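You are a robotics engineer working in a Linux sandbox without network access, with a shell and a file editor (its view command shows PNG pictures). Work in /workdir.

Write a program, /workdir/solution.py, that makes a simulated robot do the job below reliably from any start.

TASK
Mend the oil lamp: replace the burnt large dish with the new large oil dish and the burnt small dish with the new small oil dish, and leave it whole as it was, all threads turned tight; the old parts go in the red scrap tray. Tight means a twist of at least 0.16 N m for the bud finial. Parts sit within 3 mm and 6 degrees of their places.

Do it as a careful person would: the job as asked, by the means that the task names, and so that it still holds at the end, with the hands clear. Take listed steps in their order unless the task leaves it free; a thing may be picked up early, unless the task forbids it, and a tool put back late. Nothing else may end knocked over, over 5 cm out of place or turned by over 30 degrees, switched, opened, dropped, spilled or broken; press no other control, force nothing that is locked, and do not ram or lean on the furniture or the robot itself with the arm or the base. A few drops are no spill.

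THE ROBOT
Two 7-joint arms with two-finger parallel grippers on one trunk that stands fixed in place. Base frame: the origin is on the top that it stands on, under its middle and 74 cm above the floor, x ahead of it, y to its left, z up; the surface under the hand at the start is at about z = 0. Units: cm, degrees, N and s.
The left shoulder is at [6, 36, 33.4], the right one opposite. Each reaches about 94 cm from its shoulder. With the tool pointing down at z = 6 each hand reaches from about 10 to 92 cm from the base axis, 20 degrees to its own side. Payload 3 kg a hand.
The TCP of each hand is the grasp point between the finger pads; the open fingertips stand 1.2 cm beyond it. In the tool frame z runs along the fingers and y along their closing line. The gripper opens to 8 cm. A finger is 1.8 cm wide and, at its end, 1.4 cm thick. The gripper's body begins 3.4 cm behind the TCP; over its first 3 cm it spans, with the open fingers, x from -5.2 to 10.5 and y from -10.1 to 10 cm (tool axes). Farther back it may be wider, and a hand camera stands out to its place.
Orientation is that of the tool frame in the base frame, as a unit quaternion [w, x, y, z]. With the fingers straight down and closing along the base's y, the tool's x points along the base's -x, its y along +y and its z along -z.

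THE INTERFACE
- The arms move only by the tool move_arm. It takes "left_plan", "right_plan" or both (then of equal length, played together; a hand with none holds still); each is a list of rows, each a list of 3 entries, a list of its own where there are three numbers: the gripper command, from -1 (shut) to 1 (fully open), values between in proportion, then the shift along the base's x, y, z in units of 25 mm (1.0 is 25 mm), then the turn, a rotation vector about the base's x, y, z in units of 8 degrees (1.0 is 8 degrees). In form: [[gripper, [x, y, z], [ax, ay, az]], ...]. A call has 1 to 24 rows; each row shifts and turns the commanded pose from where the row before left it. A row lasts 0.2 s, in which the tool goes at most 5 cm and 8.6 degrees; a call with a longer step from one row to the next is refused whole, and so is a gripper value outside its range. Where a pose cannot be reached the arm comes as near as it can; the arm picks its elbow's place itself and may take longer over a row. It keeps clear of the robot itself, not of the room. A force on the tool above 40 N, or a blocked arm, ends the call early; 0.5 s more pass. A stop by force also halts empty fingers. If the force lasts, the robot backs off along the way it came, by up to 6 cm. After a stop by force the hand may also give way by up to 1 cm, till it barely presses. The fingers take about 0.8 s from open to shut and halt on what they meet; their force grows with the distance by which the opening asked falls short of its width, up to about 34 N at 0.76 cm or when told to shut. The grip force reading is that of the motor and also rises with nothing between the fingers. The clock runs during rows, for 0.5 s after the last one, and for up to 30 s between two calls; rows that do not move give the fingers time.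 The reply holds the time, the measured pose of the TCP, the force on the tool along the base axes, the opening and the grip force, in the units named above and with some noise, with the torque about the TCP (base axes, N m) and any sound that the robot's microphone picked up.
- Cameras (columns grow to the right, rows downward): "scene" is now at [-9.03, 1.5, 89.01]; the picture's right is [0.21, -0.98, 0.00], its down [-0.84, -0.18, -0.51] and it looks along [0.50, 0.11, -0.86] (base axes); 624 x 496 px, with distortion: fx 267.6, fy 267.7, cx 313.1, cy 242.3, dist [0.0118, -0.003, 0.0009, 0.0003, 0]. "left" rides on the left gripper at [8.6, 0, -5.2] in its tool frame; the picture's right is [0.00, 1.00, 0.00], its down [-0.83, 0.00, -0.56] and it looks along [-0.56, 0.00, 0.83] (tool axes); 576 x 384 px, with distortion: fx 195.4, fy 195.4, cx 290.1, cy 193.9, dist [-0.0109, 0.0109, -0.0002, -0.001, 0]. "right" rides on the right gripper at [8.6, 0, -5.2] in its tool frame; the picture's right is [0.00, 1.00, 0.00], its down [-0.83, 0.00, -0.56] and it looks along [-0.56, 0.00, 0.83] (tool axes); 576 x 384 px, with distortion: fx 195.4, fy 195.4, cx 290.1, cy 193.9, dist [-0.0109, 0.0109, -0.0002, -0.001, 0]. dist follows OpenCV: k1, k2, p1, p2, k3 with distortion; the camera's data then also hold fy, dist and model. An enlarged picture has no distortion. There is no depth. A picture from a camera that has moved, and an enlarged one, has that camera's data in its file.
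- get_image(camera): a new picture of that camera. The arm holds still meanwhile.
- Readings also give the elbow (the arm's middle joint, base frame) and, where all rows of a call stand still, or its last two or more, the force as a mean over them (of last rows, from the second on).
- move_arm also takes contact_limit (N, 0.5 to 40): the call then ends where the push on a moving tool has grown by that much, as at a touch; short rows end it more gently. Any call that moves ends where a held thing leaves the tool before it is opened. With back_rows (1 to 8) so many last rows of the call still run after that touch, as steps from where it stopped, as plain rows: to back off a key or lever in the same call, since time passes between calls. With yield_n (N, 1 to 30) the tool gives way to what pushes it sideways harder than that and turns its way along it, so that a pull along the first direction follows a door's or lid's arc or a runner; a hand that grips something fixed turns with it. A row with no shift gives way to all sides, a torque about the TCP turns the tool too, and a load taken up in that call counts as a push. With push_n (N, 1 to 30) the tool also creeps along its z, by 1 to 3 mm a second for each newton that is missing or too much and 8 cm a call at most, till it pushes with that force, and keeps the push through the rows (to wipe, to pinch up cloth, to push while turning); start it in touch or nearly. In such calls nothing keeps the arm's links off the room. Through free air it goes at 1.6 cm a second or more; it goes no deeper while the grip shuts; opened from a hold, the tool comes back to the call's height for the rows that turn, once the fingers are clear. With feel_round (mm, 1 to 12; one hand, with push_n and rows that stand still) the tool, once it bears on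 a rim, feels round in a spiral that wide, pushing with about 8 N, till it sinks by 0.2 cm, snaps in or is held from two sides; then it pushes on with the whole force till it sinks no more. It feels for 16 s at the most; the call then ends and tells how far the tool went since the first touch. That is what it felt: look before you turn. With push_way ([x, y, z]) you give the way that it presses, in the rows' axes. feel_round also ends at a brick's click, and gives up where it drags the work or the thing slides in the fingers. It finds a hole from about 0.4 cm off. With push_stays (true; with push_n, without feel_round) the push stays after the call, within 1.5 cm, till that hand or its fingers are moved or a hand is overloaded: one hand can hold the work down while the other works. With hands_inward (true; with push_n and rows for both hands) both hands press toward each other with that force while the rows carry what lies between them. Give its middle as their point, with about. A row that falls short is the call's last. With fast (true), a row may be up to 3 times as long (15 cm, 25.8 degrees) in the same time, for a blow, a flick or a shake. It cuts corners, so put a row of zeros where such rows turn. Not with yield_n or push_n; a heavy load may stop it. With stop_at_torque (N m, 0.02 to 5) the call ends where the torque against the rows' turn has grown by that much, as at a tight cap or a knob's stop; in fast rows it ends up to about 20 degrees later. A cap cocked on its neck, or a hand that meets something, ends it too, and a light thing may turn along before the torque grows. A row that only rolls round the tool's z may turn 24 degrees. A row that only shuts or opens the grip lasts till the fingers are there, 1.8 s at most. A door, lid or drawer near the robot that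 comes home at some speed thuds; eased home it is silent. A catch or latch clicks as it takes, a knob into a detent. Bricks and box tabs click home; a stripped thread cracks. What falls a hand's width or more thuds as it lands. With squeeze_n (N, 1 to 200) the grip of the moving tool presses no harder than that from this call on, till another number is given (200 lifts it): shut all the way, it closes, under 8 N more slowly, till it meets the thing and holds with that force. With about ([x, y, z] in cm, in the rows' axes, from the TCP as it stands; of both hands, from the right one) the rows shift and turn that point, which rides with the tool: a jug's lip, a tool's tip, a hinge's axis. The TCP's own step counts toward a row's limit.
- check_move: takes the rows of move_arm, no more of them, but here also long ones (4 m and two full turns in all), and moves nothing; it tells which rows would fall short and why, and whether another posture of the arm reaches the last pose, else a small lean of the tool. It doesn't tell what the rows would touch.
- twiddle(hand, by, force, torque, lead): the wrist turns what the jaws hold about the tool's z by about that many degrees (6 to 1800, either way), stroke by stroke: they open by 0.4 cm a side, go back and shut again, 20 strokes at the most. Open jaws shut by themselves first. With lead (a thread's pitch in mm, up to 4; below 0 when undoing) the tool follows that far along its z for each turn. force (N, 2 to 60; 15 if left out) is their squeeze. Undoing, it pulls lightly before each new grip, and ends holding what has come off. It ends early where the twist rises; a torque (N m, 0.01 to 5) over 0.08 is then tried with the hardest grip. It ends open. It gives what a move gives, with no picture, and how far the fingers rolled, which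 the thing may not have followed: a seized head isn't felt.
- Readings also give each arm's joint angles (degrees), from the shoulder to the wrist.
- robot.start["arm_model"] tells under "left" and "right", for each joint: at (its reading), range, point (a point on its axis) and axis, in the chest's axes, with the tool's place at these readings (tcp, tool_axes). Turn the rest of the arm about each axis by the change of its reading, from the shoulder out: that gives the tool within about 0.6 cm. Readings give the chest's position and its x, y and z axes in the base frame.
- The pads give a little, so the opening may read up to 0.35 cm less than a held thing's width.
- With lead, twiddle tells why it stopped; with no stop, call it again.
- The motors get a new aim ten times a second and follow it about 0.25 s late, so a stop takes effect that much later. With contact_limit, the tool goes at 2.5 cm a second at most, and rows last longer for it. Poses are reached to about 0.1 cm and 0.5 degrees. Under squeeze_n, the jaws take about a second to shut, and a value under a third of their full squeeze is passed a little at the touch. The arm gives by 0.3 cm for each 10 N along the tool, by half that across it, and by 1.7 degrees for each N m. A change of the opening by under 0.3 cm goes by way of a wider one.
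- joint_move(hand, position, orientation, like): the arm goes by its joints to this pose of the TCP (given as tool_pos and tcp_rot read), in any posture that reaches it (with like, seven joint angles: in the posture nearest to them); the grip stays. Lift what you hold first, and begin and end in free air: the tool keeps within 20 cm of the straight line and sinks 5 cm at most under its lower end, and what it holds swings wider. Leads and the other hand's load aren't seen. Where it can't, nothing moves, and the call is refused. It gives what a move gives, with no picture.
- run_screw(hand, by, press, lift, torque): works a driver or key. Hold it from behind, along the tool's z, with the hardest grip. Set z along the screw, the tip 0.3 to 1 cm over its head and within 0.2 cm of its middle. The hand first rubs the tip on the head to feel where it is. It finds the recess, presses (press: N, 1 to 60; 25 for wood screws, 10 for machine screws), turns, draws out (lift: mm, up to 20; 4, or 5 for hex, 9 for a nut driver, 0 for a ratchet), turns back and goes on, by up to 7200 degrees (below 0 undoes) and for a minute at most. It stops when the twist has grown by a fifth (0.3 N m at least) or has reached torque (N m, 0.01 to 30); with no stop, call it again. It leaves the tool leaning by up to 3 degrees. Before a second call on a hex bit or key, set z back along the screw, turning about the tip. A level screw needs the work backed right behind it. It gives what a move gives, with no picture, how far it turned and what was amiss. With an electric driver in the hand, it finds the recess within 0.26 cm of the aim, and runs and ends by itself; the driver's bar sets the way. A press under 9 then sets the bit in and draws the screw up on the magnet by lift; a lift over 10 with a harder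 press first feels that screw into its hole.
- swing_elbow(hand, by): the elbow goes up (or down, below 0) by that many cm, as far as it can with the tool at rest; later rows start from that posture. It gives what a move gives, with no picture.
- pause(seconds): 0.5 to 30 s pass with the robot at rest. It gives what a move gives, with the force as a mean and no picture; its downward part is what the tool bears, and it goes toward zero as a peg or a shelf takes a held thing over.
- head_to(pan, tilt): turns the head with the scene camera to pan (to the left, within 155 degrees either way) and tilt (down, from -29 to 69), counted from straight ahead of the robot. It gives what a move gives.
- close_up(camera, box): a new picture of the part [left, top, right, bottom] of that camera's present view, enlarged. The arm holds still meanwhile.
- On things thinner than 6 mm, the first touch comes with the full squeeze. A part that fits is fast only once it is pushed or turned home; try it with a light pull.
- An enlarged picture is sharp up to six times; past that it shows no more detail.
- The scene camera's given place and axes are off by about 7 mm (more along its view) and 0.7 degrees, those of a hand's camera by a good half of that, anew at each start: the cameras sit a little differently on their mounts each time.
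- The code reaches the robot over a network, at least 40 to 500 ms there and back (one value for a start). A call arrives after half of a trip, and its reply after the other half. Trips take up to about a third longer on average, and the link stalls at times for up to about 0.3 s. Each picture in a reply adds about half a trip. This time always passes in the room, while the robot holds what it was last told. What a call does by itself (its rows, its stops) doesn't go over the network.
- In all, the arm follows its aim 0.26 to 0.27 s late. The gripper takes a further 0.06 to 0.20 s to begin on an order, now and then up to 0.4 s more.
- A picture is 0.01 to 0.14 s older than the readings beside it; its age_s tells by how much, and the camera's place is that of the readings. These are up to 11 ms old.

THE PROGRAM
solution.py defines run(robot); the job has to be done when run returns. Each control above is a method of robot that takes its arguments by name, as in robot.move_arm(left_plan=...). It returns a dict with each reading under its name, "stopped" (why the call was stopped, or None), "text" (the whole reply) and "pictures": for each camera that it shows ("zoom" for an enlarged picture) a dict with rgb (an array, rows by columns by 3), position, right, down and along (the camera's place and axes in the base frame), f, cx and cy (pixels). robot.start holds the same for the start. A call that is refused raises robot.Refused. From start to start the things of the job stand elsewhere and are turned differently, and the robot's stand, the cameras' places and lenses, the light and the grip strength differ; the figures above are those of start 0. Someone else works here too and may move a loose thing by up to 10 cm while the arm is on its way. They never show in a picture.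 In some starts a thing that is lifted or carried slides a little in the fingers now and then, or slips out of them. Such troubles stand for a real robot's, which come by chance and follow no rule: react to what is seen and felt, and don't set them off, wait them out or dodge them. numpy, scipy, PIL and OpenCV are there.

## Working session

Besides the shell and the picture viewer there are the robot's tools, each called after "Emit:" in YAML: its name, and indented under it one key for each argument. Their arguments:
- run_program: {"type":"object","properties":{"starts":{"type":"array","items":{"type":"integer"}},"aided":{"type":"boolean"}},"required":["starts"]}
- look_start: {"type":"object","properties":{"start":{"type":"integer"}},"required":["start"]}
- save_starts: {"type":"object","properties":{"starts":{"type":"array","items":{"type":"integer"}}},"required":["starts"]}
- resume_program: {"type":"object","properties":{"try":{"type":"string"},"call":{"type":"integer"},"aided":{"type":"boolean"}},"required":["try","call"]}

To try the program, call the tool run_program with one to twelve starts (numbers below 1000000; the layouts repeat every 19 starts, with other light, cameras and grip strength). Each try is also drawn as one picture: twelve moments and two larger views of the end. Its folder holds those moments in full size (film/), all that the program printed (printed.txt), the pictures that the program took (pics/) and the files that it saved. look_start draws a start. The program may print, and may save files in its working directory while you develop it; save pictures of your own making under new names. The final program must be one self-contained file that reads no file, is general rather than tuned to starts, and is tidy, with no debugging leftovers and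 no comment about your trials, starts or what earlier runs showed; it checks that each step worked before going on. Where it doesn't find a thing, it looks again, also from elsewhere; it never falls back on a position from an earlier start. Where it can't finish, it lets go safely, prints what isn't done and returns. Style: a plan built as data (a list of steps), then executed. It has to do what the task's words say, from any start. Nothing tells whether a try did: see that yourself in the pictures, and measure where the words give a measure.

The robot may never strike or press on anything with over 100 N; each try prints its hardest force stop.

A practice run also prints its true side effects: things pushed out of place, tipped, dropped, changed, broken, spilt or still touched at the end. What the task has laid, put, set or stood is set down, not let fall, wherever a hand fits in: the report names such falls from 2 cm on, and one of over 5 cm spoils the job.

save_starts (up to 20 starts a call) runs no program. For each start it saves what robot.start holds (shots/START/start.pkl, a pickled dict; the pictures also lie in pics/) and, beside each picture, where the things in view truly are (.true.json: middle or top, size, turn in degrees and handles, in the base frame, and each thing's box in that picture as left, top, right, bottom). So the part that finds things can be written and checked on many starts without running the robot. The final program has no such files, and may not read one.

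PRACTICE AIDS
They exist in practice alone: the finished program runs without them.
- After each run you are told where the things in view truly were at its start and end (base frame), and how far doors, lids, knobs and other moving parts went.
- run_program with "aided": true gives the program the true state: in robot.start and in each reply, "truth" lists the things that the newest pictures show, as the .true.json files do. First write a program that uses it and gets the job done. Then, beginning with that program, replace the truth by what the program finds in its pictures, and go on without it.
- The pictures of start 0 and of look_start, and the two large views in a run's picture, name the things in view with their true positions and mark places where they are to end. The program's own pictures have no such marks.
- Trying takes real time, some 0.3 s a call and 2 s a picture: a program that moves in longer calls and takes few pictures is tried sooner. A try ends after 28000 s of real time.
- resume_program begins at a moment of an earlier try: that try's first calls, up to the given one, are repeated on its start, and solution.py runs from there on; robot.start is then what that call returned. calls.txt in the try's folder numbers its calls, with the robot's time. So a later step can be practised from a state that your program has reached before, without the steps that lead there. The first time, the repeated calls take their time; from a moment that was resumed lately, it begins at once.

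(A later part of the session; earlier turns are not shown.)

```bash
        work = np.array([upright([*place[:2], z], spin) @ FINGERS_DOWN
                         for place in places for z in (5, 22) for spin in (0, 90)])
        links, ease = self.room.other(idle).chain.solve(work)
        busy = np.vstack([links[ease > -90].reshape(-1, 4),
                          [(*place[:2], z, 9.0) for place in places for z in (28, 36, 44)]])
        shoulder, outward = idle.chain.shoulder * [1, 1, 0], -idle.chain.sense
        poses = np.array([upright(shoulder + ring(reach, z, outward * heading), outward * heading) @ FINGERS_DOWN
                          for reach, z in ((37, 36), (29, 44)) for heading in range(-30, 61, 10)])
        poses = poses[self.room.comfort(idle, poses, idle=np.array([[0, 0, -99.0, 0]])) > 0]
        balls = np.concatenate([idle.chain.solve(poses)[0], placed_balls(poses, tool_balls(idle.width))], 1)
        poses, balls = np.concatenate([[idle.aim], poses]), np.concatenate([[idle.balls()], balls])
        marks = (np.minimum(gap_between(balls[:, :7], busy), 3) * 3 + np.minimum(gap_between(balls[:, 7:], busy), 18)
                 - 0.03 * length(poses[:, :3, 3] - idle.aim[:3, 3]))
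        marks[0] += 2 if idle.aim[2, 3] > 30 else -5
        return poses[marks.argmax()], balls[marks.argmax()]

    def make_way_for(self, arm, places):
        idle = self.room.other(arm)
        pose, _ = self.resting_pose(idle, places)
        if not np.allclose(pose, idle.aim):
            self.travel_to(idle, pose)

    # ------------------------------------------------------------ looking round

    def robot_balls(self):
        columns = [(*arm.chain.shoulder[:2], z, 8.0) for arm in self.arms for z in (4, 14, 24)]
        return np.vstack([arm.balls() for arm in self.arms] + [columns]) + [0, 0, 0, 2.5]

    def overview(self):
        picture = Picture(self.robot.get_image(camera="scene")["pictures"]["scene"])
        picture.camera[:3, 3] -= self.scene_error
        return picture.sort_colours(self.robot_balls())

    def hand_view(self, arm):
        return self.eyes[arm].wide().sort_colours(self.robot_balls())

    def views(self):
        """Pictures of the table, one after the other: from the head, then from the hands at many places."""
        yield self.overview()
        for heading, facing in ((35, 180), (0, 180), (-35, 0), (-35, 180), (-65, 90), (10, 0)):
            for arm in self.arms:
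                outward = -arm.chain.sense
                place = arm.chain.shoulder * [1, 1, 0] + ring(40, 36, outward * heading)
                pose = upright(place, outward * (heading - facing)) @ FINGERS_DOWN
                if arm.load is None and self.room.comfort(arm, [pose])[0] > 0 and self.room.route(arm, pose):
                    self.travel_to(arm, pose)
                    yield self.hand_view(arm)

    def on_open_table(self, points):
        free = np.all([points @ way < distance - 4 for way, distance in self.room.walls], 0)
        if self.room.leaflet is not None:
            x, y, _ = carry(inverse(self.room.leaflet), points).T
            free &= (x < -LEAFLET_HALF_DEPTH) | (np.abs(y) > LEAFLET_HALF_WIDTH)
        return free

    def note_walls(self, picture):
        found = spot_wall(picture)
        if found:
            way, distance, end = found
            side = np.cross(way, Z)
            known = [arm.pose[:3, 3] @ side + 14 for arm in self.arms] + [far for _, far in self.room.walls[1:]]
            self.room.walls = [(way, distance), (side, max(end + 5, *known))]

    def survey(self):
        """Draw the arms back and find the walls, the leaflet, the tray, the lamp and the new dishes."""
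        room = self.room
        self.note_walls(Picture(self.robot.start["pictures"]["scene"]).sort_colours(self.robot_balls()))
        for arm in self.arms:
            arm.grip = 0.0
            self.travel_to(arm, self.resting_pose(arm, [(x, 0, 0) for x in (25, 45, 65)])[0])
        wanted = {"leaflet": (leaflet_pattern(), span(70, 5), 0.55), "tray": (tray_pattern(), range(0, 180, 10), 0.4),
                  "lamp": (lamp_pattern(), [0], 0.65)}
        wanted.update({part.name: (dish_pattern(part.shape.rim, "brass"), [0], 0.82)
                       for part in room.parts if part.place == "table"})
        found, from_head, pictures = {}, [], []
        for picture in self.views():
            pictures.append(picture)
            if picture.tool is None or not room.walls:
                self.note_walls(picture)
            for name, (pattern, yaws, enough) in wanted.items():
                if name not in found and room.walls:
                    score, pose = spot_pattern(picture, pattern, yaws, None if name == "leaflet" else self.on_open_table)
                    if score > enough:
                        found[name] = pose
                        from_head += [name] * (picture.tool is None)
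                room.leaflet = found.get("leaflet")
            if len(found) == len(wanted):
                break
        else:
            raise Trouble("not found: " + ", ".join(sorted(set(wanted) - set(found))))
        self.note_places(found)
        self.measure_lamp()
        if "lamp" in from_head:
            error = found["lamp"][:3, 3] - self.foot.pose[:3, 3]
            self.scene_error = error * (length(error) < 4)
        del found["lamp"]
        self.note_places({name: shift(-self.scene_error * (name in from_head)) @ pose for name, pose in found.items()})
        spots = grid(np.arange(9, 66, 3), np.arange(-69, 61, 3), [0])
        around = spots[:, None] + np.vstack([ring(3, 0, ROUND), ring(8, 0, ROUND)])
        bare = np.any([picture.colour_at("wood", around) > 0 for picture in pictures], 0).mean(1) > 0.9
        self.spots = spots[bare & self.on_open_table(spots)]

    def note_places(self, found):
        self.room.leaflet, self.room.tray = found["leaflet"], found["tray"]
        for part in self.room.parts:
            if part.name in found:
                part.pose = found[part.name]
            elif "lamp" in found:
                part.pose = raised(found["lamp"], part.seat)

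    def spin_range(self, arm, point, opening, ignored, idle=None):
        """The widest range of spins, as (least, most, mark), through which the tool can turn at a point."""
        middle = bearing(point - arm.chain.shoulder) - arm.chain.sense * arm.chain.limits[6].mean()
        spins = middle + span(140, 5)
        marks = self.room.comfort(arm, [upright(point, spin) @ FINGERS_DOWN for spin in spins], opening, ignored, idle)
        runs, count = ndimage.label(marks > 0)
        if not count:
            return middle, middle, -1.0
        longest = runs == np.bincount(runs)[1:].argmax() + 1
        return spins[longest][0], spins[longest][-1], marks[longest].max()

    def screwing_arm(self):
        """The arm that has the most room to turn the finial."""
        point = self.foot.pose[:3, 3] + Z * (self.parts["finial"].seat + FINIAL.grip[1])

        def room_to_turn(arm):
            _, idle = self.resting_pose(self.room.other(arm), [point])
            least, most, mark = self.spin_range(arm, point, FINIAL.opening, self.stack(), idle)
            return (most - least) * min(mark, 1.0) + (arm.name == "right")
        return max(self.arms, key=room_to_turn)

    def calibrate(self, arm, parts):
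        """Learn how a hand's camera really sits, by looking at the same parts from three sides."""
        eye = self.eyes[arm]
        top = max(part.pose[2, 3] + part.shape.bulk[-1][1] for part in parts)
        point = parts[0].pose[:3, 3] * [1, 1, 0] + Z * (top + 5)
        least, most, _ = self.spin_range(arm, point, arm.width, ())
        half = min(90, (most - least) / 2)
        now = arm.chain.spin(arm.aim)
        middle = np.clip(now + half * np.sign((least + most) / 2 - now), least + half, most - half)
        half *= 1 if now < middle else -1
        pictures = []
        for lift, spin in ((9, middle - half), (0, middle - half), (0, middle), (0, middle + half)):
            self.travel_to(arm, upright(point + Z * lift, spin) @ FINGERS_DOWN)
            arm.rest()
            pictures.append(eye.close_view(parts))
        eye.calibrate(pictures, parts)

    def measure_lamp(self):
        arm = self.screwing_arm()
        self.make_way_for(arm, [self.foot.pose[:3, 3]])
        self.calibrate(arm, self.stack())
        self.spouts = bearing(self.parts["burnt large dish"].pose[:3, 0])

    # ------------------------------------------------------------ choosing hand, grip and place

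    def lift_for(self, pose):
        """How far a part is lifted from a pose, or held over it: clear of the rod, if it is on the lamp."""
        return max(5.0, ROD_TOP + 2.0 - pose[2, 3]) if pose[2, 3] > 3 else 5.0

    def work_marks(self, arm, part, poses, tools, idle=None):
        """Marks for tool poses that take or set a part at the given poses (all at one height)."""
        ignored = [part] + (self.stack() if poses[0][2, 3] > 3 else [])
        above = shift(Z * self.lift_for(poses[0])) @ tools
        marks = self.room.comfort(arm, np.concatenate([tools, above]), part.shape.opening, ignored, idle)
        return marks.reshape(2, -1).min(0)

    def free_spots(self, part):
        """Bare places on the table, each with its distance from whatever else is there."""
        room = self.room.clearance(np.insert(self.spots + Z, 3, part.shape.bulk[0][0], 1)[:, None], [part])
        room = np.minimum(room, length(self.spots - self.foot.pose[:3, 3]) - 13)
        return self.spots[room > 2], room[room > 2]

    def targets(self, part, destination):
        """Poses in which a part may be left at a destination, each with how welcome it is."""
        if destination == "lamp":
            yaws = self.spouts + SPOUT_SPACING * np.arange(5) if part.shape.rim else ROUND
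            return np.array([upright(self.foot.pose[:3, 3] + Z * part.seat, yaw) for yaw in yaws]), np.zeros(len(yaws))
        if destination == "tray":
            radius = part.shape.bulk[0][0]
            half_x, half_y = TRAY_HALF - radius - 1.0
            places = carry(self.room.tray, grid(np.linspace(-half_x, half_x, 3), [-half_y, half_y], [TRAY_FLOOR]))
            gaps = np.full(len(places), 2.0)
            for other in self.room.parts:
                if other.place == "tray" and other is not part:
                    gaps = length(places - other.pose[:3, 3]) - radius - other.shape.bulk[0][0]
            places, welcome = places[gaps > 0.2], np.minimum(gaps[gaps > 0.2], 2) / 4
        else:
            places, room = self.free_spots(part)
            welcome = np.minimum(room, 13) / 3 - length(places - self.foot.pose[:3, 3]) / 60
        yaws = np.arange(0, 360, 15 if destination == "tray" else 45)
        return np.array([upright(place, yaw) for place in places for yaw in yaws]), np.repeat(welcome, len(yaws))

    def goal_place(self, destination):
        return (self.room.tray if destination == "tray" else self.foot.pose)[:3, 3]

    def choose(self, part, destination):
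        """How to move a part: (arm, grip, poses to leave it in, their welcome, where that is).

        Where no hand can both take it and bring it there, it is left where another grip can go on.
        """
        poses, welcome = self.targets(part, destination)
        if not len(poses):
            raise Trouble(f"there is no room for the {part.name}")
        ways = []
        for arm in self.arms:
            _, idle = self.resting_pose(self.room.other(arm), [part.pose[:3, 3], self.goal_place(destination)])
            for family in grips(part.shape):
                taking = self.work_marks(arm, part, [part.pose], part.pose @ family, idle)
                setting = self.work_marks(arm, part, poses, poses @ family[0], idle)
                if part.shape is FINIAL and destination == "lamp" and arm is not self.screwing_arm():
                    setting[:] = -1
                turning = np.abs(arm.chain.spin(part.pose @ family) - arm.chain.spin(arm.aim))
                grip = family[(np.minimum(taking, 2) - turning / 400).argmax()]
                ways.append((arm, grip, taking.max(), setting.max(), idle))
        arm, grip, taking, setting, _ = max(ways, key=lambda way: min(*way[2:4], 1.5) + self.eyes[way[0]].calibrated / 2)
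        if min(taking, setting) > 0.15:
            return arm, grip, destination, None
        places, room = self.free_spots(part)
        tools = np.array([upright(place, yaw) for place in places for yaw in ROUND])
        marks = [self.work_marks(way[0], part, tools, tools @ way[1], way[4]).reshape(len(places), -1) for way in ways]
        best = 0.0, None
        for first, first_marks in zip(ways, marks):
            for second, second_marks in zip(ways, marks):
                any_yaw = np.min([np.roll(second_marks, k, 1) for k in range(4)], 0).max(1)
                mark = np.minimum(np.minimum(first_marks.max(1), any_yaw), min(first[2], second[3], 1.5))
                mark = np.where(mark > 0, mark + np.minimum(room, 8) / 8 - length(places - part.pose[:3, 3]) / 400, 0)
                if len(mark) and mark.max() > best[0]:
                    best = mark.max(), (first[0], first[1], "table", places[mark.argmax()])
        if best[1] is None:
            raise Trouble(f"no hand can bring the {part.name} to the {destination}")
        return best[1]

    def choose_target(self, arm, destination, spot):
        part = arm.load
        if spot is None:
            poses, welcome = self.targets(part, destination)
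        else:
            poses, welcome = np.array([upright(spot, yaw) for yaw in ROUND]), 0.0
        if not len(poses):
            raise Trouble(f"there is no room for the {part.name}")
        tools = poses @ inverse(arm.hold)
        marks = self.work_marks(arm, part, poses, tools)
        if marks.max() < -0.2:
            raise Trouble(f"the {arm.name} hand cannot set the {part.name} down at the {destination}")
        turning = np.abs(arm.chain.spin(tools) - arm.chain.spin(arm.aim))
        return poses[np.where(marks > min(0.5, marks.max() - 0.01), np.minimum(marks, 2) + welcome - turning / 400, -99).argmax()]

    # ------------------------------------------------------------ taking and setting down

    def look(self, arm, parts):
        self.eyes[arm].measure(parts, self.room)

    def take(self, arm, part, grip):
        shape, lift = part.shape, self.lift_for(part.pose)
        arm.grip = shape.opening / 4 - 1
        self.travel_to(arm, raised(part.pose @ grip, lift))
        self.look(arm, self.stack() if part.place == "lamp" else [part])
        tool = part.pose @ grip
        near = tool @ shift([0, 0, -2.2])
        arm.follow(line(arm.aim, near, 2.0) + [near])
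        stopped = arm.go(tool, 0.5, contact_limit=5)
        if stopped:
            raise Trouble(stopped)
        arm.settle(tool, 0.06)
        arm.set_jaws(0)
        if abs(arm.width - shape.thickness) > 0.25:
            raise Trouble("missed")
        arm.load, arm.hold, part.place = part, inverse(arm.pose) @ part.pose, "hand"
        stopped = arm.go(raised(arm.aim, lift), 1.0)
        if stopped:
            raise Trouble(stopped)
        self.look(arm, [part])

    def lower(self, arm, tool, slow=0.5):
        """Bring a load down to the height of a tool pose, giving way sideways. Return how far above it stays."""
        height = tool[2, 3]
        for _ in range(8):
            before = arm.pose[2, 3]
            levels, level = [], before
            while level > height - 0.3:
                level -= 0.45 if height + 0.7 < level < before - slow else 0.12
                levels.append(level)
            stopped = arm.follow([raised(arm.aim, level - before) for level in levels], contact_limit=3)
            show(arm, f'lower {arm.pose[2,3]-height:.2f}', stopped)  # DEV
            if not stopped or arm.pose[2, 3] < height + 0.2:
                break
            arm.rest(3)
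            push = arm.force * [1, 1, 0]
            if length(push) > 1.0:
                arm.go(shift(unit(push) * (0.03 + length(push) / 70)) @ arm.aim)
            elif arm.pose[2, 3] > before - 0.05:
                break
        return arm.pose[2, 3] - height

    def let_go(self, arm, place):
        part = arm.load
        part.pose, part.place, arm.load = arm.pose @ arm.hold, place, None
        arm.aim = arm.pose
        above = raised(arm.aim, self.lift_for(part.pose))
        arm.set_jaws(part.shape.opening)
        back = arm.aim @ shift([0, 0, -2.2])
        arm.follow(line(arm.aim, back, 0.8) + line(back, above, 2.0) + [above])

    def put(self, arm, destination, spot):
        part = arm.load
        pose = self.choose_target(arm, destination, spot)
        if destination == "tray":
            self.travel_to(arm, raised(pose, 14) @ inverse(arm.hold))
            self.eyes[arm].measure_tray(self.room)
            pose = self.choose_target(arm, destination, spot)
        self.travel_to(arm, raised(pose, self.lift_for(pose)) @ inverse(arm.hold))
        if destination == "lamp":
            self.look(arm, self.stack() + [part])
            pose[:2, 3] = self.foot.pose[:2, 3]
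            tool = pose @ inverse(arm.hold)
            over = raised(tool, ROD_TOP + 0.25 - part.seat)
            arm.go(over)
            arm.rest(1)
            arm.settle(over, 0.04)
            if part.shape is FINIAL:
                gap = self.lower(arm, raised(tool, 0.5), 0.8)
                self.screw_on(arm)
            else:
                gap = self.lower(arm, tool, 0.8)
        else:
            tool = pose @ inverse(arm.hold)
            gap = self.lower(arm, tool, -0.1)
        if gap > 0.3:
            raise Trouble(f"not seated {gap}")
        self.let_go(arm, destination)
        self.look(arm, self.stack() if destination == "lamp" else [part])

    def move(self, name, destination):
        part = self.parts[name]
        while part.place != destination:
            arm = next((arm for arm in self.arms if arm.load is part), None)
            stop, spot = destination, None
            if arm is None:
                arm, grip, stop, spot = self.choose(part, destination)
                print(name, arm.name, stop, spot)  # DEV
                self.make_way_for(arm, [part.pose[:3, 3], self.goal_place(stop) if spot is None else spot])
                if not self.eyes[arm].calibrated:
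                    self.calibrate(arm, self.stack() if part.place == "lamp" else [part])
                    continue
                if not part.measured:
                    self.travel_to(arm, raised(part.pose @ grip, 8))
                    self.look(arm, [part])
                    continue
                self.take(arm, part, grip)
            self.put(arm, stop, spot)

    # ------------------------------------------------------------ the thread

    def strokes(self, arm):
        """The tool's pose on the finial, and the least and most spin of a stroke."""
        point = self.foot.pose[:3, 3] + Z * (self.parts["finial"].seat + FINIAL.grip[1])
        least, most, _ = self.spin_range(arm, point, FINIAL.opening, self.stack())
        stroke = (most - least) // 45 * 45
        if stroke < 45:
            raise Trouble("there is no room to turn the finial")
        print('stroke', stroke)  # DEV
        return (least + most - stroke) / 2, (least + most + stroke) / 2

    def roll_to(self, arm, spin, pace=23.0, rise=0.0, **options):
        start, change = arm.aim, spin - arm.chain.spin(arm.aim)
        count = int(abs(change) / pace) + 1
        return arm.follow([raised(start, rise * k / count) @ turn(Z, -change * k / count)
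                           for k in range(1, count + 1)], **options)

    def grip_finial(self, arm, spin, rise):
        """Turn the open hand back to a spin and shut it on the finial, which stands rise over its seat."""
        point = self.foot.pose[:3, 3] + Z * (self.parts["finial"].seat + FINIAL.grip[1] + rise)
        self.roll_to(arm, spin)
        arm.settle(upright(point, spin) @ FINGERS_DOWN, 0.1)
        arm.aim = arm.pose
        arm.set_jaws(0)

    def unscrew(self):
        finial, arm = self.parts["finial"], self.screwing_arm()
        self.make_way_for(arm, [self.foot.pose[:3, 3]])
        least, most = self.strokes(arm)
        arm.grip = FINIAL.opening / 4 - 1
        self.travel_to(arm, upright(finial.pose[:3, 3] + Z * (FINIAL.grip[1] + 5), least) @ FINGERS_DOWN)
        self.look(arm, self.stack())
        arm.go(upright(finial.pose[:3, 3] + Z * FINIAL.grip[1], least) @ FINGERS_DOWN, 0.5, contact_limit=5)
        lead = THREAD_PITCH * (most - least) / 360
        for rise in np.arange(0, 1.2, lead):
            self.grip_finial(arm, least, rise)
            stopped = self.roll_to(arm, most, 20, lead)
            show(arm, f'undo {rise:.2f}', stopped)  # DEV
            if rise + lead > 0.45:
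                hold = inverse(arm.pose) @ raised(finial.pose, rise + lead)
                pose = arm.aim
                stopped = arm.go(raised(arm.aim, 0.6), 0.1, contact_limit=3.5)
                show(arm, 'pull', stopped)  # DEV
                if not stopped:
                    break
                arm.go(pose)
            arm.set_jaws(3.4)
        arm.load, arm.hold, finial.place = finial, hold, "hand"
        arm.go(raised(arm.aim, 4), 1.0)
        self.look(arm, [finial])

    def screw_on(self, arm):
        least, most = self.strokes(arm)
        lead = THREAD_PITCH * (most - least) / 360
        rise = 0.62
        for _ in range(int(1.0 / lead) + 2):
            turned = THREAD_PITCH * (arm.chain.spin(arm.aim) - least) / 360
            stopped = self.roll_to(arm, least, 20, -turned, stop_at_torque=0.12)
            show(arm, f'do {rise:.2f}', stopped)  # DEV
            if stopped:
                break
            rise = max(0.0, rise - turned)
            arm.set_jaws(3.4)
            self.grip_finial(arm, most, rise)
        reply = arm.read(self.robot.twiddle(hand=arm.name, by=90, force=30, torque=0.28, lead=1))
        print(reply['text'][reply['text'].index('head pan'):])  # DEV
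        show(arm, 'twiddled')  # DEV


PLAN = [
    ("find the lamp, the new dishes and the tray", Job.survey, ()),
    ("unscrew the finial", Job.unscrew, ()),
    ("stand the finial aside", Job.move, ("finial", "table")),
    ("put the burnt small dish in the tray", Job.move, ("burnt small dish", "tray")),
    ("stand the stem aside", Job.move, ("stem", "table")),
    ("put the burnt large dish in the tray", Job.move, ("burnt large dish", "tray")),
    ("fit the new large dish", Job.move, ("new large dish", "lamp")),
    ("fit the stem", Job.move, ("stem", "lamp")),
    ("fit the new small dish", Job.move, ("new small dish", "lamp")),
    ("screw the finial on tight", Job.move, ("finial", "lamp")),
]


def run(robot):
    job = Job(robot)
    for title, action, arguments in PLAN:
        print('==', title)  # DEV
        action(job, *arguments)
E
sed -i 's/^    pose: np.ndarray = None/    pose: np.ndarray = None\n    measured: bool = False      # whether its pose comes from a close look/' dev/p1b_shapes.py
cat > dev/p4_aided.py <<'E'
import pickle
class Eye:
    n=0
    def __init__(self,robot,arm):
        self.robot,self.arm=robot,arm
        self.given=inverse(arm.pose)@camera_pose(robot.start['pictures'][arm.name])
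        self.lens=Picture(robot.start['pictures'][arm.name]);self.calibrated=False
    def wide(self):
        self.reply=self.robot.get_image(camera=self.arm.name)
        p=Picture(self.reply['pictures'][self.arm.name]);p.tool=self.arm.pose;self.dump('wide',[]);return p
    def dump(self,kind,parts):
        Eye.n+=1
        if hasattr(self.robot,'mock'): return
        d=dict(kind=kind,hand=self.arm.name,given=self.given,width=self.arm.width,truth=truth(self.reply),pic=list(self.reply['pictures'].values())[0],parts=[(p.name,p.place,p.pose) for p in parts])
        pickle.dump(d,open(f'v{Eye.n:03d}.pkl','wb'))
    def close_view(self,parts,kind='cal'):
        arm=self.arm
        if arm.load: arm.load.pose=arm.pose@arm.hold
        pts=np.vstack([carry(p.pose,ring(r+(.5 if p.measured else 2),z,ROUND)) for p in parts for r,h in p.shape.bulk for z in (0,h)])
        px=self.lens.project(pts,arm.pose@self.given)
        lo,hi=px.min(0).clip(0),np.minimum(px.max(0),self.lens.size)
        half=np.clip(((hi-lo)/self.lens.size).max()*1.05,1/6,1)*self.lens.size/2
        mid=np.clip((lo+hi)/2,half,self.lens.size-half)
        self.reply=self.robot.close_up(camera=arm.name,box=[int(round(v)) for v in (*(mid-half),*(mid+half))])
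        self.dump(kind,parts)
        return self.reply
    def apply(self,reply,parts):
        if hasattr(self.robot,'mock'):
            for p in parts:
                if not p.measured: p.pose=hub(self.robot.mock[NAMES[p.name]])
                p.measured=True
            return
        T=truth(reply)
        for p in parts:
            t=T.get(NAMES[p.name])
            if t is None: print('   not seen',p.name);continue
            P=hub(t);P[2,3]=t['centre'][2]-t['size'][2]/2
            d=P[:3,3]-p.pose[:3,3];yaw=bearing(p.pose[:3,0]);dy=wrap(bearing(P[:3,0])-yaw,72) if p.shape.rim else 0
            if length(d)>.15 or t['tilt']>1 or abs(dy)>2: print('   off',p.name,p.place,d,'tilt',t['tilt'],'yaw',round(dy))
            p.pose=upright(P[:3,3],yaw+dy);p.measured=True
            if p.place=='hand': self.arm.hold=inverse(self.arm.pose)@p.pose
    def measure(self,parts,room): self.apply(self.close_view(parts,'look'),parts)
    def calibrate(self,pics,parts): self.apply(pics[-1],parts);self.calibrated=True
    def measure_tray(self,room):
        self.wide();t=(self.robot.mock if hasattr(self.robot,'mock') else truth(self.reply)).get('red scrap tray')
        if t: room.tray=upright(t['centre'][:2],t['yaw'])
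E
cat >> dev/x_common.py <<'E'
NAMES={'foot':'oil lamp foot','stem':'lamp stem','finial':'bud finial','new large dish':'large oil dish','new small dish':'small oil dish','burnt large dish':'burnt large dish','burnt small dish':'burnt small dish'}
E
cat > dev/mock.py <<'E'
import sys,pickle,json,time,io,contextlib,traceback
sys.path.insert(0,'.')
import solution as S
from solution import *
class Mock:
    def __init__(s,i):
        s.start=pickle.load(open(f'shots/{i}/start.pkl','rb'));s.mock={}
        for c in ('scene','left','right'):
            for t in json.load(open(f'shots/{i}/pics/000_{c}.true.json'))['things']: s.mock[t['name']]=t
        s.state=dict(s.start);s.t=0;s.job=None
    def get_image(s,camera): return {'pictures':{camera:s.start['pictures'][camera]}}
    def close_up(s,camera,box): return {}
def angles(ch,pose):
    import scipy.optimize as o
    hd=bearing(pose[:3,3]-20*pose[:3,2]-ch.shoulder)
    q=np.array([ch.sense*hd,10,0,125,0,50,ch.sense*(hd-ch.spin(pose))])
    def f(x):
        d,w=difference(ch.forward(x[None])[2][0],pose);return np.r_[d,w/3,x[2]]
    return o.least_squares(f,q,xtol=1e-4).x
def run_one(i):
    R=Mock(i);J=Job(R);low=[9]
    def follow(arm,poses,**o):
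        for a,b in zip([arm.aim]+poses,poses):
            d,w=difference(a,b);assert length(d)<=5 and length(w)<24
        if len(poses)>3 and 'contact_limit' not in o: low[0]=min(low[0],arm.chain.solve(np.array(poses))[1].min())
        R.t+=.2*len(poses)+.7*np.ceil(len(poses)/24);arm.aim=arm.pose=poses[-1];arm.angles=angles(arm.chain,arm.pose)
        arm.width=(arm.grip+1)*4
        if arm.grip==-1: arm.width=R.cur.shape.thickness
    S.Arm.follow=follow;S.show=lambda *a:None
    def lower(s,arm,tool,slow=0): arm.go(tool,.3);return 0
    S.Job.lower=lower
    S.Job.screw_on=lambda s,a:None
    b0=J.robot_balls();J.robot_balls=lambda:b0
    if i%19==0:
        o=S.spot_pattern
        S.spot_pattern=lambda p,pat,y=(0,),a=None:(1,hub(R.mock['large oil dish'])) if abs(pat[0][0][0,0]-LARGE_DISH.rim+.9)<.01 and pat[0][1]=='brass' else o(p,pat,y,a)
    out=f'{i}:'
    for title,act,args in PLAN:
        R.cur=J.parts[args[0] if args else 'finial'];buf=io.StringIO()
        try:
            with contextlib.redirect_stdout(buf): act(J,*args)
        except Trouble as e: out+=' '+buf.getvalue()+f' FAIL {title}: {e}';break
        L=[];[L.append(l) for l in buf.getvalue().split('\n') if l and l not in L]
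        out+=' | '+','.join(l.replace(R.cur.name+' ','').replace(' None','').replace('right','R').replace('left','L') for l in L)
        if args[1:]==('table',): out+=str(R.cur.pose[:2,3].round())
    if i%19==0: S.spot_pattern=o
    print(out,f'T={R.t:.0f} ease {low[0]:.0f}')
if __name__=='__main__':
    for i in (map(int,sys.argv[1:]) if sys.argv[1:] else range(19)):
        run_one(i)
E
cat > build.sh <<'E'
#!/bin/bash
cd /workdir/dev; cat p1_base.py p1b_shapes.py p2_motion.py p2b_room.py p3_coarse.py x_common.py p4_aided.py p5_job.py > ../solution.py
E
chmod +x build.sh; ./build.sh; time python3 dev/mock.py
```

```text
Traceback (most recent call last):
  File "/workdir/dev/mock.py", line 50, in <module>
    run_one(i)
    ~~~~~~~^^^
  File "/workdir/dev/mock.py", line 41, in run_one
    with contextlib.redirect_stdout(buf): act(J,*args)
                                          ~~~^^^^^^^^^
  File "/workdir/solution.py", line 781, in survey
    self.measure_lamp()
    ~~~~~~~~~~~~~~~~~^^
  File "/workdir/solution.py", line 841, in measure_lamp
    self.calibrate(arm, self.stack())
    ~~~~~~~~~~~~~~^^^^^^^^^^^^^^^^^^^
  File "/workdir/solution.py", line 836, in calibrate
    eye.calibrate(pictures, parts)
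    ~~~~~~~~~~~~~^^^^^^^^^^^^^^^^^
  File "/workdir/solution.py", line 656, in calibrate
    def calibrate(self,pics,parts): self.apply(pics[-1],parts);self.calibrated=True
                                    ~~~~~~~~~~^^^^^^^^^^^^^^^^
  File "/workdir/solution.py", line 643, in apply
    if not p.measured: p.pose=hub(self.robot.mock[NAMES[p.name]])
                                  ~~~~~~~~~~~~~~~^^^^^^^^^^^^^^^
KeyError: 'lamp stem'

real	0m1.925s
user	0m1.883s
sys	0m0.146s
```

```bash
cd /workdir && ls && cat build.sh && wc -l dev/*.py && cat dev/p1_base.py dev/p1b_shapes.py
```

```text
build.sh
dev
mont.py
pics
runs
shots
solution.py
start0
#!/bin/bash
cd /workdir/dev; cat p1_base.py p1b_shapes.py p2_motion.py p2b_room.py p3_coarse.py x_common.py p4_aided.py p5_job.py > ../solution.py
   14 dev/col.py
   15 dev/e1.py
   15 dev/kin.py
   57 dev/lib0.py
   50 dev/mock.py
   99 dev/p1_base.py
   69 dev/p1b_shapes.py
  147 dev/p2_motion.py
  110 dev/p2b_room.py
  160 dev/p3_coarse.py
   46 dev/p4_aided.py
  471 dev/p5_job.py
   22 dev/rect.py
   19 dev/t_coarse.py
   16 dev/top.py
   28 dev/x_common.py
 1338 total
"""Mend the oil lamp: swap its two burnt dishes for the new ones and screw the finial tight.

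Lengths are in cm and angles in degrees. A pose is a 4 x 4 matrix in the base frame. A thing's
own frame has its origin in the middle of its underside and z up its axis; a dish's x points
at one of its five spouts.
"""
from dataclasses import dataclass

import cv2
import numpy as np
from scipy import ndimage
from scipy.spatial.transform import Rotation


class Trouble(Exception):
    """Something did not work out as it should."""


# ---------------------------------------------------------------- geometry

X, Y, Z = np.eye(3)


def turn(axis, degrees):
    pose = np.eye(4)
    pose[:3, :3] = Rotation.from_rotvec(np.asarray(axis, float) * degrees, degrees=True).as_matrix()
    return pose


def shift(vector):
    pose = np.eye(4)
    pose[:len(vector), 3] = vector
    return pose


def upright(position, yaw=0.0):
    return shift(position) @ turn(Z, yaw)


def raised(pose, height):
    return shift(Z * height) @ pose


def inverse(pose):
    return np.linalg.inv(pose)


def carry(pose, points):
    """The points, given in the frame of a pose (or of a stack of poses), in the outer frame."""
    return points @ np.swapaxes(pose[..., :3, :3], -1, -2) + pose[..., None, :3, 3]


def length(vectors):
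    return np.linalg.norm(vectors, axis=-1)


def unit(vectors):
    return vectors / np.maximum(length(vectors), 1e-9)[..., None]


def wrap(degrees, period=360.0):
    return (degrees + period / 2) % period - period / 2


def bearing(vectors):
    return np.degrees(np.arctan2(vectors[..., 1], vectors[..., 0]))


def ring(radius, height, degrees):
    angles = np.radians(degrees)
    return np.stack(np.broadcast_arrays(radius * np.cos(angles), radius * np.sin(angles), height), -1)


def lean(pose):
    """How far the z axis of a pose is from pointing straight up."""
    return float(np.degrees(np.arccos(np.clip(pose[2, 2], -1, 1))))


def difference(start, end):
    """The shift and the rotation vector, in base axes, that lead from one pose to another."""
    rotation = Rotation.from_matrix(end[:3, :3] @ start[:3, :3].T)
    return end[:3, 3] - start[:3, 3], rotation.as_rotvec(degrees=True)


def nudged(pose, step, rotation):
    moved = turn(rotation, 1.0) @ pose
    moved[:3, 3] = pose[:3, 3] + step
    return moved


def line(start, end, pace=4.0, turn_pace=8.0):
    """Evenly spaced poses from just after start up to end."""
    step, rotation = difference(start, end)
    count = max(1, int(np.ceil(max(length(step) / pace, length(rotation) / turn_pace))))
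    return [nudged(start, step * k / count, rotation * k / count) for k in range(1, count + 1)]


FINGERS_DOWN = turn(Y, 180)


# ---------------------------------------------------------------- the things

@dataclass(frozen=True)
class Shape:
    """A turned part. Its section is a closed line of (radius, height) points."""
    section: tuple
    bulk: tuple                 # upright cylinders (radius, height) that hold it
    grip: tuple = None          # where the TCP goes, as (radius, height)
    opening: float = 0.0        # of the jaws, to go round it
    thickness: float = 0.0      # between the shut jaws
    rim: float = 0.0            # a dish's radius between the spouts
    spout: float = 0.0          # how far the spouts stand out


def dish_shape(rim, spout):
    section = ((0.35, 0), (rim - 1.0, 0), (rim - 0.15, 1.75), (rim, 1.88), (rim - 0.12, 2.0),
               (rim - 0.3, 1.88), (rim - 1.1, 0.3), (0.35, 0.3))
    return Shape(section, ((rim + spout, 2.0),), (rim - 0.17, 2.0), 1.4, 0.37, rim, spout)


LARGE_DISH = dish_shape(5.9, 0.66)
SMALL_DISH = dish_shape(4.25, 0.45)
FOOT = Shape(((0, 0), (6, 0), (6, 0.4), (1.7, 2.5), (1.7, 4.4), (0.3, 4.4), (0.3, 11.4), (0, 11.4)),
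             ((6.0, 2.5), (2.0, 4.4), (0.4, 11.4)))
STEM = Shape(((0.35, 0), (1.5, 0), (1.5, 5.6), (0.35, 5.6)), ((1.5, 5.6),), (0, 3.6), 4.5, 2.78)
FINIAL = Shape(((0, 0), (1.25, 0), (1.25, 3.6), (0, 5.8)), ((1.3, 5.8),), (0, 3.2), 4.0, 2.46)

WALL_SLOPE = 23.0
SPOUT_SPACING = 72.0
ROD_TOP = 11.4
THREAD_PITCH = 0.1
TRAY_HALF, TRAY_FLOOR, TRAY_HEIGHT = np.array([10.0, 13.0]), 0.4, 2.2
LEAFLET_HALF_WIDTH, LEAFLET_HALF_DEPTH, LEAFLET_HEIGHT = 21.0, 9.65, 26.5


@dataclass(eq=False)
class Part:
    name: str
    shape: Shape
    seat: float                 # its height on the lamp
    colour: str
    place: str                  # "lamp", "table", "tray" or "hand"
    pose: np.ndarray = None
    measured: bool = False      # whether its pose comes from a close look


def lamp_parts():
    return [Part("foot", FOOT, 0.0, "brass", "lamp"),
            Part("burnt large dish", LARGE_DISH, 4.4, "dark", "lamp"),
            Part("stem", STEM, 4.7, "brass", "lamp"),
            Part("burnt small dish", SMALL_DISH, 10.3, "dark", "lamp"),
            Part("finial", FINIAL, 10.6, "brass", "lamp"),
            Part("new large dish", LARGE_DISH, 4.4, "brass", "table"),
            Part("new small dish", SMALL_DISH, 10.3, "brass", "table")]


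def grips(shape):
    """The tool's poses in a part's frame, in families whose members differ only by a turn of the part.

    A dish is pinched by its wall between two spouts, with the camera on one side or the other.
    """
    radius, height = shape.grip
    if not shape.rim:
        return [np.array([upright([0, 0, height], spin) @ FINGERS_DOWN for spin in range(0, 360, 20)])]
    pinch = shift([radius, 0, height]) @ turn(Y, WALL_SLOPE)
    return [np.array([turn(Z, (k + 0.5) * SPOUT_SPACING) @ pinch @ turn(Z, side) @ FINGERS_DOWN for k in range(5)])
            for side in (90, -90)]
```

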